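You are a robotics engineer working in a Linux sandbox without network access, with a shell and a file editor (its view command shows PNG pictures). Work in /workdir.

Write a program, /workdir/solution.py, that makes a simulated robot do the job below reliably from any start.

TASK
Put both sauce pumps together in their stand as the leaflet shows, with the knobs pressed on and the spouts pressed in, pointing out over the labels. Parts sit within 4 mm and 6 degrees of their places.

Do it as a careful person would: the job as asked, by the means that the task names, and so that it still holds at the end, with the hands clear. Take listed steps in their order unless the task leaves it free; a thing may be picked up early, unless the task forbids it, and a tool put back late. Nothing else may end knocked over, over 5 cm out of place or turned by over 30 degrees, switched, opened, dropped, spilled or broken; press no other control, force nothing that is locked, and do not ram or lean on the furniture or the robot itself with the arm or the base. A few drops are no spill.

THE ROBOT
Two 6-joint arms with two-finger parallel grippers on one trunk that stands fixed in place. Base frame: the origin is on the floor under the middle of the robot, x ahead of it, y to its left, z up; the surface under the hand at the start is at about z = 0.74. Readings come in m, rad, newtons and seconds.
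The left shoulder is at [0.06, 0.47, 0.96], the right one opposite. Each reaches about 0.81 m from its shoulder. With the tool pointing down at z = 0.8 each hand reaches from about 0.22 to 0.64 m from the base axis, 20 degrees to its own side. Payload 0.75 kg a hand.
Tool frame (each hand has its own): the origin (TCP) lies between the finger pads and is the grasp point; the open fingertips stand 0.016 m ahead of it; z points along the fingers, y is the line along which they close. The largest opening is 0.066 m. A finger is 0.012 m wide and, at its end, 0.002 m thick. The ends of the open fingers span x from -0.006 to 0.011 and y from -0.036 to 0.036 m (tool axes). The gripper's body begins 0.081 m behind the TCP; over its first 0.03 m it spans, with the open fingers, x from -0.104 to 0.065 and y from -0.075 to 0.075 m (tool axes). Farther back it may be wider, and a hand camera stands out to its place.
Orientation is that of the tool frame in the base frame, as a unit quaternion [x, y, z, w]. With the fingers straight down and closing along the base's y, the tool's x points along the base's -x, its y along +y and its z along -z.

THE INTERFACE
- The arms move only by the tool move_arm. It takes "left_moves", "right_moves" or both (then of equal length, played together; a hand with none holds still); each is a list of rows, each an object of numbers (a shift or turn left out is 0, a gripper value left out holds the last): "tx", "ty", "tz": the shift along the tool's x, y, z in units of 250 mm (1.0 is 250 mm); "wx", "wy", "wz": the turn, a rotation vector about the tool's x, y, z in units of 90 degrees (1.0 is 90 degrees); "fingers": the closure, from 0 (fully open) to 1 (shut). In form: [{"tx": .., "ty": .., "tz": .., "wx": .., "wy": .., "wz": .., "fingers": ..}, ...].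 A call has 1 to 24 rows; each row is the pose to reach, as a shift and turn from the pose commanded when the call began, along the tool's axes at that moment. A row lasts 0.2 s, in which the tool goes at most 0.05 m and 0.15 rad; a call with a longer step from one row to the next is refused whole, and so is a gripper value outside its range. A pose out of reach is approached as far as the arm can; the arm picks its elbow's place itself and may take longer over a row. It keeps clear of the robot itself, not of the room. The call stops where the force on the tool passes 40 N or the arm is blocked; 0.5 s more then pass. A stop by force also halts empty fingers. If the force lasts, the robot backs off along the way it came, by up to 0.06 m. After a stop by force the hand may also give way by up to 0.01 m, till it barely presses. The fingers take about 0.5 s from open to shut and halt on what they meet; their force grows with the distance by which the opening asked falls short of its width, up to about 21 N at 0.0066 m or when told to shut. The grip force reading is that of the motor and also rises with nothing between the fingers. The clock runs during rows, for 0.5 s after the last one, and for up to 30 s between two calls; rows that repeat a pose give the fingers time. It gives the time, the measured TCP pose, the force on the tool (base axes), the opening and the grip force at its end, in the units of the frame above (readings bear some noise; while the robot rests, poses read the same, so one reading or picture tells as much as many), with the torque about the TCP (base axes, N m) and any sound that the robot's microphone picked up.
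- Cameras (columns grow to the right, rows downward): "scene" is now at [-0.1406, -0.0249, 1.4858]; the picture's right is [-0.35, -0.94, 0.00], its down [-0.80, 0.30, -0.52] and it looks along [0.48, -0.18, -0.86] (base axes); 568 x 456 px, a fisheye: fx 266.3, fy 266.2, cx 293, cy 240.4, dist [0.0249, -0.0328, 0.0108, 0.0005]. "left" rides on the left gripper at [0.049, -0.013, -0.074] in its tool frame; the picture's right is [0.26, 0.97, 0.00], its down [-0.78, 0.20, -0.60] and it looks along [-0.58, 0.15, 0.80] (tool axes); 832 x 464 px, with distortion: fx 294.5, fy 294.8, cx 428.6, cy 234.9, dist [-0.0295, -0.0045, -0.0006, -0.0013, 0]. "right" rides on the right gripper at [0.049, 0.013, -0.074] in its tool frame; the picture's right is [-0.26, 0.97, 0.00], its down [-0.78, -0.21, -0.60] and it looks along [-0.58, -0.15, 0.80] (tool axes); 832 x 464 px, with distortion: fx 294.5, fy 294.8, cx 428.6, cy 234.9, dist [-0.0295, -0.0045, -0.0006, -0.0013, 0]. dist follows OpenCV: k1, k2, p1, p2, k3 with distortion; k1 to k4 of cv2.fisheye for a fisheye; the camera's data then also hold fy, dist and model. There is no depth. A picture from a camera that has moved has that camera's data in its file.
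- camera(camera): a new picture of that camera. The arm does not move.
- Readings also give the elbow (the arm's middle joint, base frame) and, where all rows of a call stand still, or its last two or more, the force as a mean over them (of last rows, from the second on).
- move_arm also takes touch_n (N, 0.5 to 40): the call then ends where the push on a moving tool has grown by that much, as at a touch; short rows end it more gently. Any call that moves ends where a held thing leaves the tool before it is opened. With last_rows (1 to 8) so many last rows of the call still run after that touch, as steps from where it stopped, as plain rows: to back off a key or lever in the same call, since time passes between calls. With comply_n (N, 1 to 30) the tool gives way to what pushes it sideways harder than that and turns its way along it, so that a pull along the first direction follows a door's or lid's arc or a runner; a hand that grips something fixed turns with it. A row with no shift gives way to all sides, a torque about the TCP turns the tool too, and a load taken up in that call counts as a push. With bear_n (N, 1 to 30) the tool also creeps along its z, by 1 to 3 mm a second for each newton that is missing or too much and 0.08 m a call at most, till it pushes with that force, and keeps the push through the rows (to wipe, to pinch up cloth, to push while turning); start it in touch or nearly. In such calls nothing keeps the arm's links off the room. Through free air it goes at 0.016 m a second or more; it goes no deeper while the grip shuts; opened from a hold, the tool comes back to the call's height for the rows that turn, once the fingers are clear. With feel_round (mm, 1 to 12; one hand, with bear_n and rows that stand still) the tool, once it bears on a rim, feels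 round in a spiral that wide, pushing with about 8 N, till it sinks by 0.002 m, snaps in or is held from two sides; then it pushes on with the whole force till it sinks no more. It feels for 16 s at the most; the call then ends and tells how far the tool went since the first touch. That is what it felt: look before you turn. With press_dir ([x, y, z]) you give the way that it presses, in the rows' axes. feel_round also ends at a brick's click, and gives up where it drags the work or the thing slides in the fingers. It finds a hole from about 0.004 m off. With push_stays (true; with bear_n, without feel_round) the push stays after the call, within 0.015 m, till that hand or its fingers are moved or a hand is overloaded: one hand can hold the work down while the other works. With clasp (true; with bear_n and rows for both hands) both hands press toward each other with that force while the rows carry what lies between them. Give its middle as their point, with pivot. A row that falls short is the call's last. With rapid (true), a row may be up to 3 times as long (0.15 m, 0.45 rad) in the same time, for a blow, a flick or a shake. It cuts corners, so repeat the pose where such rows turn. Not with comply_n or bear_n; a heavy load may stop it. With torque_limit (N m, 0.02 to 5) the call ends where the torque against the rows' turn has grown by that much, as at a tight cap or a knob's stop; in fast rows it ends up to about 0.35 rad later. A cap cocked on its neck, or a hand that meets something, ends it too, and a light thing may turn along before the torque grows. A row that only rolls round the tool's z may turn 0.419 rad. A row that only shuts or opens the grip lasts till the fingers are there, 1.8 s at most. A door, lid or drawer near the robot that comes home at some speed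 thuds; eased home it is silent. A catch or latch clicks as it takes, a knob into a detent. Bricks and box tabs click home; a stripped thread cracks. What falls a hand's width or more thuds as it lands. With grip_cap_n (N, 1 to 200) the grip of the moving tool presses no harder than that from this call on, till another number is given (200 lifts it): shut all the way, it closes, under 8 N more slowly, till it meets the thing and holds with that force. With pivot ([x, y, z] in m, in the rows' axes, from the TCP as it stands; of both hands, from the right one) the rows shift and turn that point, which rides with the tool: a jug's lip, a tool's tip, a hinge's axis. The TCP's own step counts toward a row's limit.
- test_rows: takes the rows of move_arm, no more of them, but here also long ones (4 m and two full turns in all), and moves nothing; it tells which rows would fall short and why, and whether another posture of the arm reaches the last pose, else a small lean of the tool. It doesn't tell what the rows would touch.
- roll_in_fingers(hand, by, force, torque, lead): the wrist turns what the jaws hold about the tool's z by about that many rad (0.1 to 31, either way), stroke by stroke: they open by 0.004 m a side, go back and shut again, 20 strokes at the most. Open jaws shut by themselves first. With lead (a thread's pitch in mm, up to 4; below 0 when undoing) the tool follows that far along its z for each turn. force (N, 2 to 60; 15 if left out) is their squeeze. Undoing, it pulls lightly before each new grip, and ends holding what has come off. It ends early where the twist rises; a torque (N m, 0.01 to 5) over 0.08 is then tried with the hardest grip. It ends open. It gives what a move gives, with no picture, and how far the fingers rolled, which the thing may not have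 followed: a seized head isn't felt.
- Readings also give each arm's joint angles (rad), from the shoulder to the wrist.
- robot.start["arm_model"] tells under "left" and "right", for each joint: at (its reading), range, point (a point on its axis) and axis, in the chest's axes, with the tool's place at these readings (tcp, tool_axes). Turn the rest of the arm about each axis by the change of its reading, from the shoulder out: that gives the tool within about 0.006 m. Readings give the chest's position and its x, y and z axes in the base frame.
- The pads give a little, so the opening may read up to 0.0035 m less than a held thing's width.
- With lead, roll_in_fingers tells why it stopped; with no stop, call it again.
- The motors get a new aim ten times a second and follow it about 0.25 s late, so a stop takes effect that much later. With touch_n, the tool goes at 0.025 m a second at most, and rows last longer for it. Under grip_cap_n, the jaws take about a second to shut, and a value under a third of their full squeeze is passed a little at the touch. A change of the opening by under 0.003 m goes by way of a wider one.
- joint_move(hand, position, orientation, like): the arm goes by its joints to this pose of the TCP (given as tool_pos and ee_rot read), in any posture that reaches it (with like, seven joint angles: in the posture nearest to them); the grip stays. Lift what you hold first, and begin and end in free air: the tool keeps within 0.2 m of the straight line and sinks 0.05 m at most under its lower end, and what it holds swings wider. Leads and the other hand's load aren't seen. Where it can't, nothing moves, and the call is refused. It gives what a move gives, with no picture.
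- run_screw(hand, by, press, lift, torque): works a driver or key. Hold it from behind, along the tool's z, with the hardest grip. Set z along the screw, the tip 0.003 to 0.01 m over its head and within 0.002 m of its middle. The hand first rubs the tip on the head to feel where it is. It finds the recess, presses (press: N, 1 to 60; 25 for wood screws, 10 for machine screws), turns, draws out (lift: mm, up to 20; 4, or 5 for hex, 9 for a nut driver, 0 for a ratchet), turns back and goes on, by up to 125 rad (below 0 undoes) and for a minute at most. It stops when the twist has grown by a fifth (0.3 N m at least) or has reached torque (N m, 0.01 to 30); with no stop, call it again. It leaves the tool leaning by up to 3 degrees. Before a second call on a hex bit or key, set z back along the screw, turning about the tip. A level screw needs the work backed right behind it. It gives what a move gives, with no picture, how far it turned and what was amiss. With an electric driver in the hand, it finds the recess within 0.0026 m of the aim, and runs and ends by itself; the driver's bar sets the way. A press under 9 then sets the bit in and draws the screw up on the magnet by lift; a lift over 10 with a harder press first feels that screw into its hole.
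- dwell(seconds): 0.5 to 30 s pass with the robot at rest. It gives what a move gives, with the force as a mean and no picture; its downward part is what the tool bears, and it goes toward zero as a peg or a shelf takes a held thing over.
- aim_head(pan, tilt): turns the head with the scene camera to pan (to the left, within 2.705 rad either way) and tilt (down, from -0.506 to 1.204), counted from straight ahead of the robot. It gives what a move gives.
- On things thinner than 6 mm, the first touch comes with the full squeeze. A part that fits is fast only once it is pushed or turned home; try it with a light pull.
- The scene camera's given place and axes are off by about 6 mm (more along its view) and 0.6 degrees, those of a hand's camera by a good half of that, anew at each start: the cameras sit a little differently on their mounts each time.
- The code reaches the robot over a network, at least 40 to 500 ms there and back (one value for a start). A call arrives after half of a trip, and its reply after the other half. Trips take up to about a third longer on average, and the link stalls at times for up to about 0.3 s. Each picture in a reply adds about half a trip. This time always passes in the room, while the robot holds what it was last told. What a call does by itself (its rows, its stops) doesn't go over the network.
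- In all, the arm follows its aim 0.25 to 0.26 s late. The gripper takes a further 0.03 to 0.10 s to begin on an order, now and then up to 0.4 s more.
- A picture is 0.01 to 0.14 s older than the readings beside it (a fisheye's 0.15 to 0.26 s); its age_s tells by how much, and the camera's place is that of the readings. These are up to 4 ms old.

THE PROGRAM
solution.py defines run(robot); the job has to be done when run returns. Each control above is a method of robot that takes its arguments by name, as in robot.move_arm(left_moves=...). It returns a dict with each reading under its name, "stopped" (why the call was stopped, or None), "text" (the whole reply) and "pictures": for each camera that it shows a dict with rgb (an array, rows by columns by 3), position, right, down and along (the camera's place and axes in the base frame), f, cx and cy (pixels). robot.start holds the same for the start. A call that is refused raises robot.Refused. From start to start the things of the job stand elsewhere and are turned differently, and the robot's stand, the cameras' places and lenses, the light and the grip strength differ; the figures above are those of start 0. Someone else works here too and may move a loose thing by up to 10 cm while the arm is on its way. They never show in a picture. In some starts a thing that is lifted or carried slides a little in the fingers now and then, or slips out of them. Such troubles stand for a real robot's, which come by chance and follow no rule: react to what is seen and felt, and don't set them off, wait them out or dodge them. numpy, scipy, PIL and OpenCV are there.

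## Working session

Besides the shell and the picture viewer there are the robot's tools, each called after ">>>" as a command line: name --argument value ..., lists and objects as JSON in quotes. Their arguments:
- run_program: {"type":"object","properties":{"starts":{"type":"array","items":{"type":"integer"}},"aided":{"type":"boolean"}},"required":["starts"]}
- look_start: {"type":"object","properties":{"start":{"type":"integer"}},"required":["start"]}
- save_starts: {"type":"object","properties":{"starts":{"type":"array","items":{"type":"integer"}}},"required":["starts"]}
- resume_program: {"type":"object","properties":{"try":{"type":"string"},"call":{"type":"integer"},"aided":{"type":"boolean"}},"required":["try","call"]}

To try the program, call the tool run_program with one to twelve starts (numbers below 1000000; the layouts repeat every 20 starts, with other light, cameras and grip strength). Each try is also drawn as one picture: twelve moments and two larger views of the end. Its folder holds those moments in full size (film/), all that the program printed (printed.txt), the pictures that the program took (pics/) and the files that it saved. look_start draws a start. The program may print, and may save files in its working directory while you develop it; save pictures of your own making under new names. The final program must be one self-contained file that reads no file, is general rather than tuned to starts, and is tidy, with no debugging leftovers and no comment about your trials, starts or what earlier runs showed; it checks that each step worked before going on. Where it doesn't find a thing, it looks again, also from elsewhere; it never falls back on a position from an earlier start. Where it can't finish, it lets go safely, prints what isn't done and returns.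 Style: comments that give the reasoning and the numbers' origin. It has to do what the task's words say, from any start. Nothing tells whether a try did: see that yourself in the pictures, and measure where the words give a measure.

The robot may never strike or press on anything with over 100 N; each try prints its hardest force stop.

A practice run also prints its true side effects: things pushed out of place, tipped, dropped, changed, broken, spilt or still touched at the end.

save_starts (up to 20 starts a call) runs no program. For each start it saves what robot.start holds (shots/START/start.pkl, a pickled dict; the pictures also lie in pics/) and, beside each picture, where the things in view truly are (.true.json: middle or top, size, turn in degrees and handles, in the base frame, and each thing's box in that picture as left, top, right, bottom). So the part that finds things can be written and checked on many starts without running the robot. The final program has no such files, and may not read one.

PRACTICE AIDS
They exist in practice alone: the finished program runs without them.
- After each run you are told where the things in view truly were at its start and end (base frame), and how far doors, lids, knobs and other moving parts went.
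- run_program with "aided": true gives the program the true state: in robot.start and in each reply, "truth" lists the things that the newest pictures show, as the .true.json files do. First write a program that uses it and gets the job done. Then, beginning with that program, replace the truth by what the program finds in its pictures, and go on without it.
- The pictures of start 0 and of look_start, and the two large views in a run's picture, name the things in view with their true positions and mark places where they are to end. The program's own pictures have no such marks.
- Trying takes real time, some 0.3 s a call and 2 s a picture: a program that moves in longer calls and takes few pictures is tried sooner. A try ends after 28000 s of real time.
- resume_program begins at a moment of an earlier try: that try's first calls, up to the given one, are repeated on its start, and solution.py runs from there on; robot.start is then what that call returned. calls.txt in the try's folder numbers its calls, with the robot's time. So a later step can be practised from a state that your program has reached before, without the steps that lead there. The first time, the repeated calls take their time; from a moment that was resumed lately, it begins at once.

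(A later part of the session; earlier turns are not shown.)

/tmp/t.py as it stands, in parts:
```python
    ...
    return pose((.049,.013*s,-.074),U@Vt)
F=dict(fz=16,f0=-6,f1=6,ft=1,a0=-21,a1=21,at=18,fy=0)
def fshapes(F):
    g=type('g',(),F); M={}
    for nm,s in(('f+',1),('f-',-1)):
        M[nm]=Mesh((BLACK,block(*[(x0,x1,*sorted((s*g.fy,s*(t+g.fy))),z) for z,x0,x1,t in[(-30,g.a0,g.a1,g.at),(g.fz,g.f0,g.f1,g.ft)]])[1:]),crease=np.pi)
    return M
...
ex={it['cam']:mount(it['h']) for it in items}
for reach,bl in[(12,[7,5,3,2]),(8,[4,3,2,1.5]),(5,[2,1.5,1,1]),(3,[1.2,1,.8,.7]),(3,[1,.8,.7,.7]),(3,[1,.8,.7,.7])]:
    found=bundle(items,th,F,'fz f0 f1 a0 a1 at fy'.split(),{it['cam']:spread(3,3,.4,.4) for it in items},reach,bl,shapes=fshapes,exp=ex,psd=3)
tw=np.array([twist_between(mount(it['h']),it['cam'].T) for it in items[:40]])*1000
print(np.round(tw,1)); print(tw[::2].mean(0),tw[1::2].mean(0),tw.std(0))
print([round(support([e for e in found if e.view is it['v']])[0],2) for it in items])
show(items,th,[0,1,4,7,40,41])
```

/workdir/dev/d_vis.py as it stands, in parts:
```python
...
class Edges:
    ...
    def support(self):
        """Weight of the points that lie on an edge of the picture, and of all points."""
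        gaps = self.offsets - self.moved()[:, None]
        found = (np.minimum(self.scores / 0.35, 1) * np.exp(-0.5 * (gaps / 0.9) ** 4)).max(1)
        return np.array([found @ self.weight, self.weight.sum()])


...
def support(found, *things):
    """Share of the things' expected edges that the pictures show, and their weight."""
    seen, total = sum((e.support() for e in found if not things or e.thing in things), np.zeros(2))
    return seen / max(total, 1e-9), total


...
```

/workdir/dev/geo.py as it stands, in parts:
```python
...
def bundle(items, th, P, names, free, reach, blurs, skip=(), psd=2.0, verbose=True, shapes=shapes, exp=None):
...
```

View /workdir/m1.png

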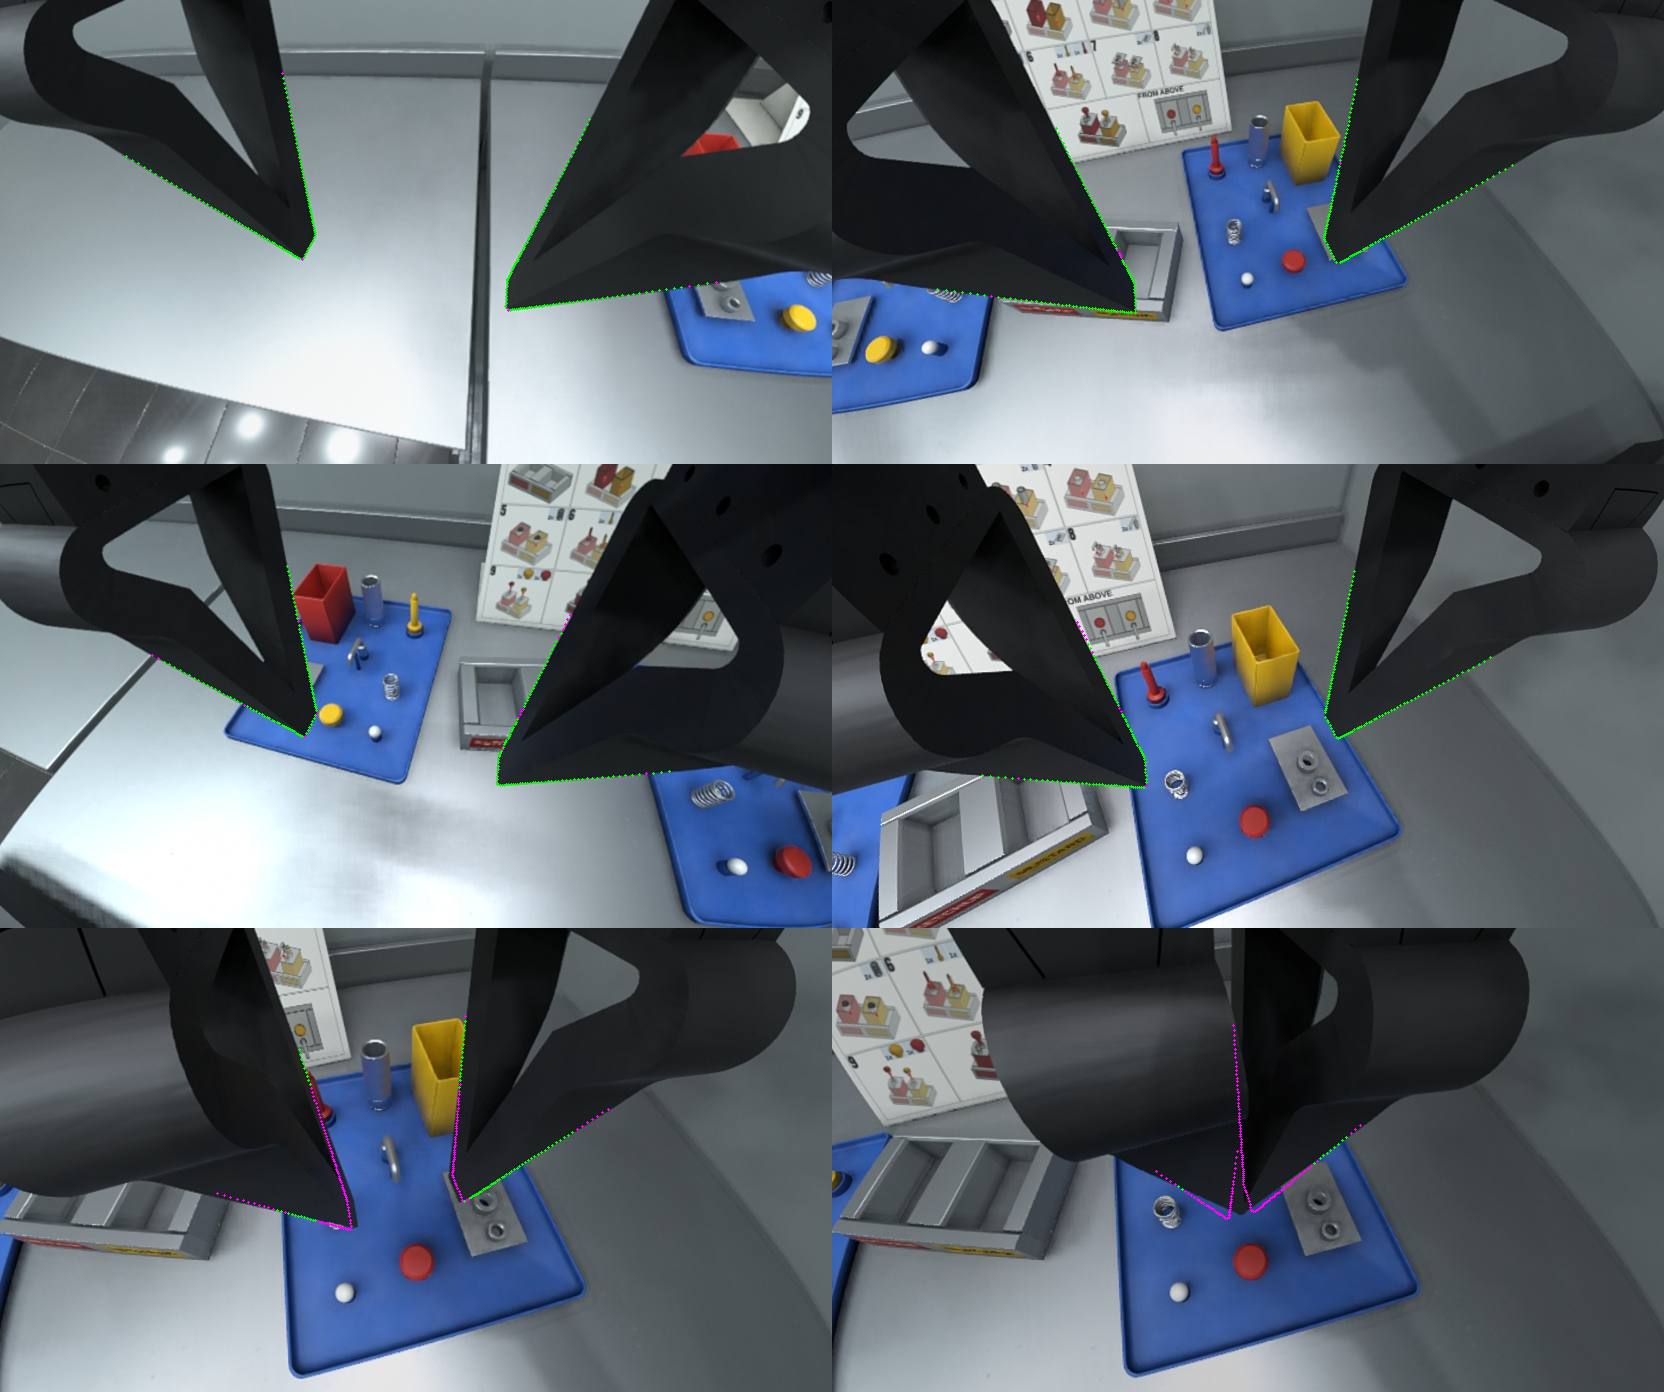

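```bash
cd /workdir; export OMP_NUM_THREADS=1; python3 - <<'E'
s=open('/tmp/t.py').read()
s=s.replace("at=18,fy=0)","at=16,fy=0,ay=2)").replace("a0=-21,a1=21","a0=-18,a1=18")
s=s.replace("sorted((s*g.fy,s*(t+g.fy))),z) for z,x0,x1,t in[(-30,g.a0,g.a1,g.at),(g.fz,g.f0,g.f1,g.ft)]","sorted((s*y,s*t)),z) for z,x0,x1,y,t in[(-30,g.a0,g.a1,g.ay,g.at),(g.fz,g.f0,g.f1,g.fy,g.fy+g.ft)]")
s=s.replace("    found=bundle(items,th,F,'fz f0 f1 a0 a1 at fy'.split()","    found=bundle(items,th,F,('f0 f1 a0 a1 at ay'+(' fz fy' if reach<4 else '')).split()")
s=s.replace("[1,.8,.7,.7])]:","[1,.8,.7,.7]),(3,[1,.8,.7,.7]),(3,[1,.8,.7,.7])]:").replace("print(np.round(tw,1));","")
s=s.replace("round(support(","round(float(support(").replace("])[0],2)","])[0]),2)")
open('/tmp/t.py','w').write(s)
E
python3 /tmp/t.py; cp /tmp/t.py dev/fingerfit.py
```

```text
  File "/tmp/t.py", line 30
    print(tw[::2].mean(0),tw[1::2].mean(0),tw.std(0))
IndentationError: unexpected indent
```

View /workdir/m1.png

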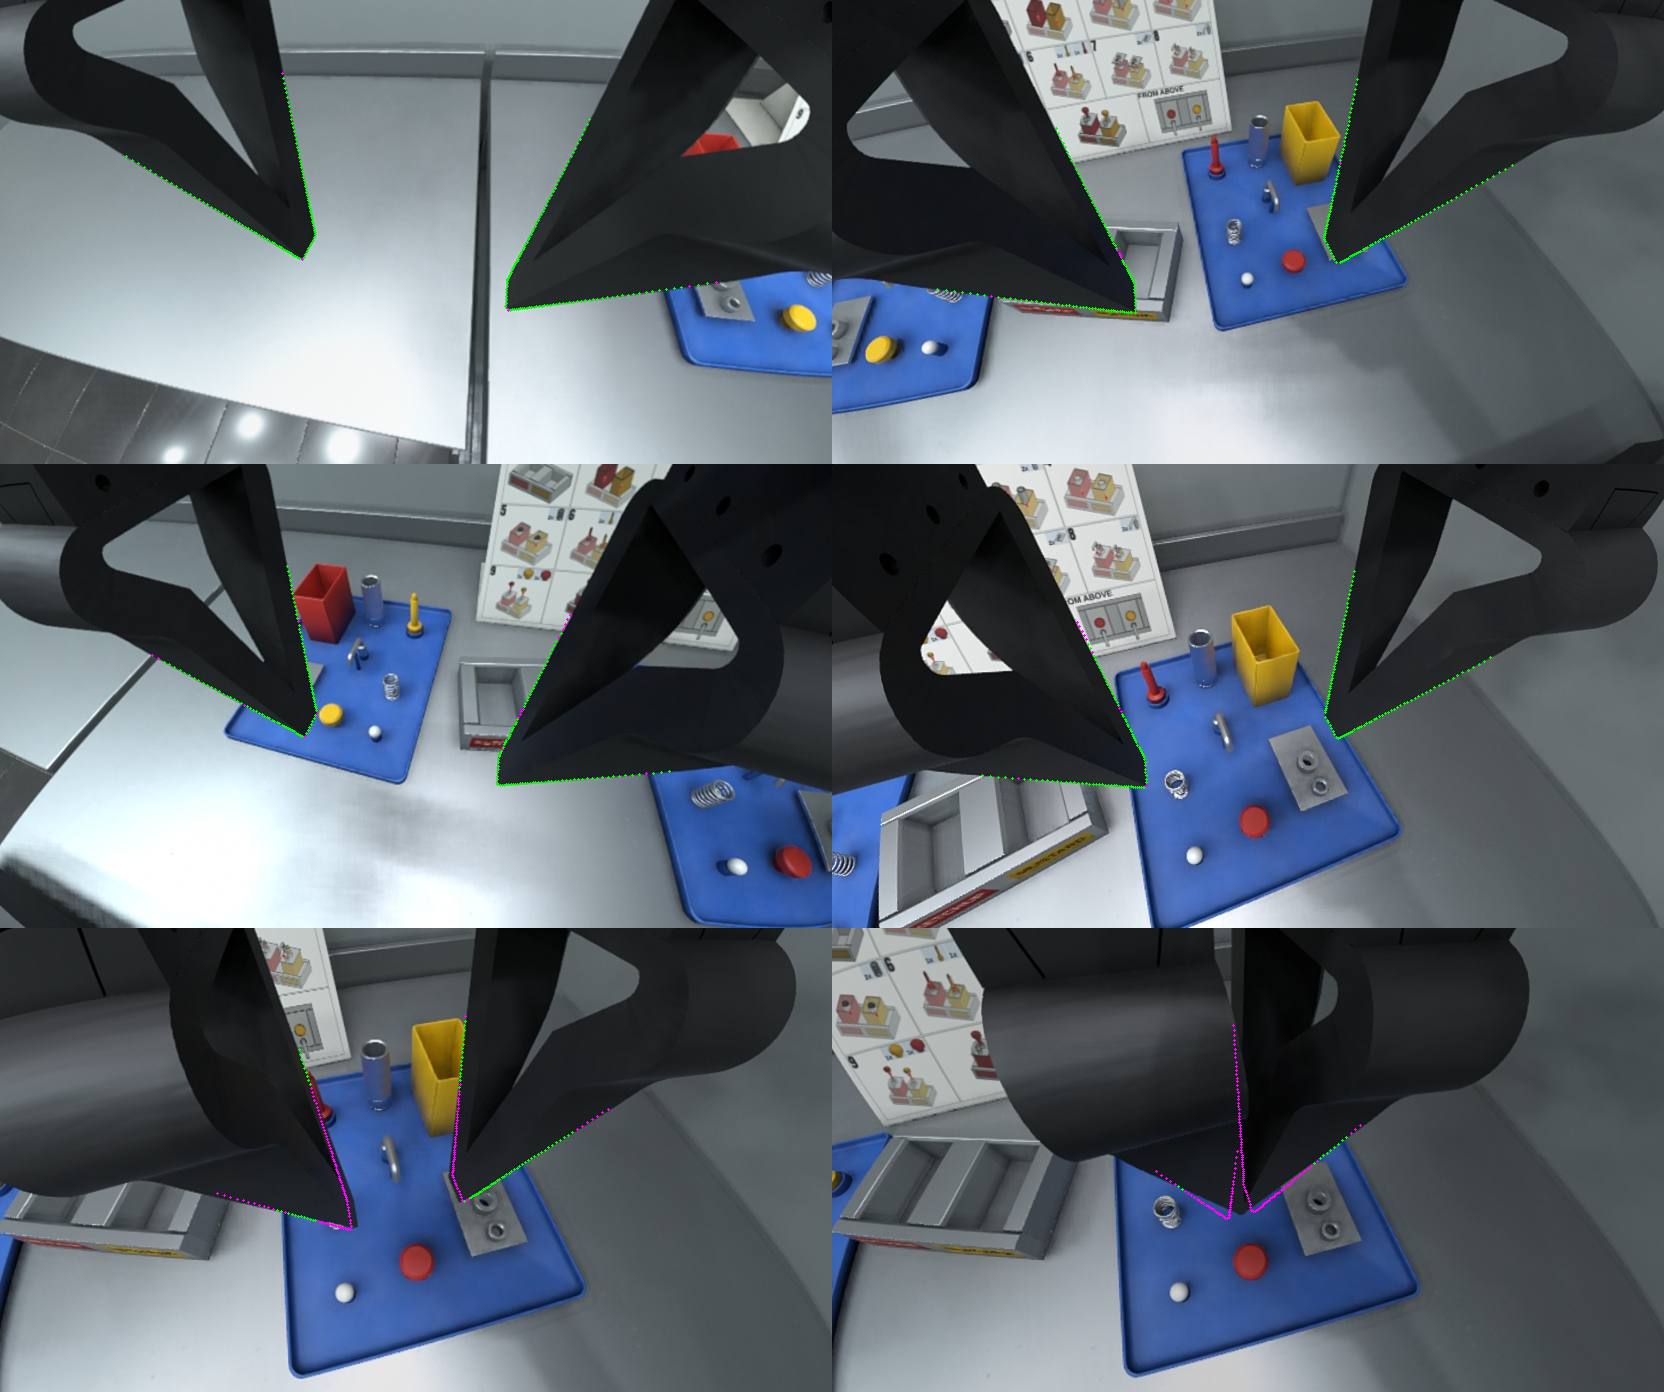

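```bash
cd /workdir; export OMP_NUM_THREADS=1; sed -i 's/^ print(tw/print(tw/' /tmp/t.py; python3 /tmp/t.py; cp /tmp/t.py dev/fingerfit.py
```

```text
0.0328
0.0
0.0661
f0=-1.16(0.48) f1=8.94(0.47) a0=-16.59(0.60) a1=18.70(0.51) at=19.33(0.53) ay=4.16(0.17) | support 0.913
f0=-1.00(0.47) f1=9.14(0.47) a0=-16.43(0.56) a1=18.71(0.50) at=19.86(0.45) ay=4.02(0.15) | support 0.942
f0=-0.98(0.47) f1=9.14(0.46) a0=-16.40(0.52) a1=18.82(0.48) at=19.81(0.33) ay=4.02(0.11) | support 0.944
f0=-1.10(0.48) f1=9.05(0.47) a0=-16.47(0.51) a1=18.83(0.47) at=19.73(0.26) ay=4.10(0.11) fz=15.98(0.34) fy=0.08(0.09) | support 0.944
f0=-1.13(0.48) f1=9.03(0.47) a0=-16.50(0.51) a1=18.79(0.47) at=19.65(0.26) ay=4.12(0.11) fz=15.91(0.35) fy=0.10(0.09) | support 0.942
f0=-1.15(0.48) f1=9.01(0.47) a0=-16.49(0.51) a1=18.76(0.47) at=19.60(0.26) ay=4.11(0.11) fz=15.84(0.35) fy=0.11(0.09) | support 0.944
f0=-1.15(0.48) f1=9.02(0.47) a0=-16.44(0.51) a1=18.75(0.47) at=19.54(0.26) ay=4.09(0.11) fz=15.77(0.35) fy=0.10(0.09) | support 0.945
f0=-1.14(0.48) f1=9.02(0.47) a0=-16.42(0.51) a1=18.74(0.47) at=19.52(0.26) ay=4.08(0.11) fz=15.70(0.35) fy=0.09(0.09) | support 0.943
[-0.442  0.414  0.98  -0.327  0.259 -3.335] [ 0.441  0.064 -1.779 -1.493 -0.473  0.129] [2.679 1.869 3.155 2.256 2.433 3.754]
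[0.99, 0.95, 0.89, 0.99, 0.94, 0.98, 0.99, 0.95, 0.91, 0.97, 0.99, 0.99, 0.95, 0.93, 0.93, 0.96, 0.91, 0.98, 0.88, 0.98, 0.94, 0.96, 0.89, 0.99, 0.95, 0.98, 0.95, 0.97, 0.94, 0.97, 0.98, 0.99, 0.97, 0.99, 0.93, 0.97, 0.94, 0.98, 0.9, 0.98, 0.8, 0.35, 0.93]
```

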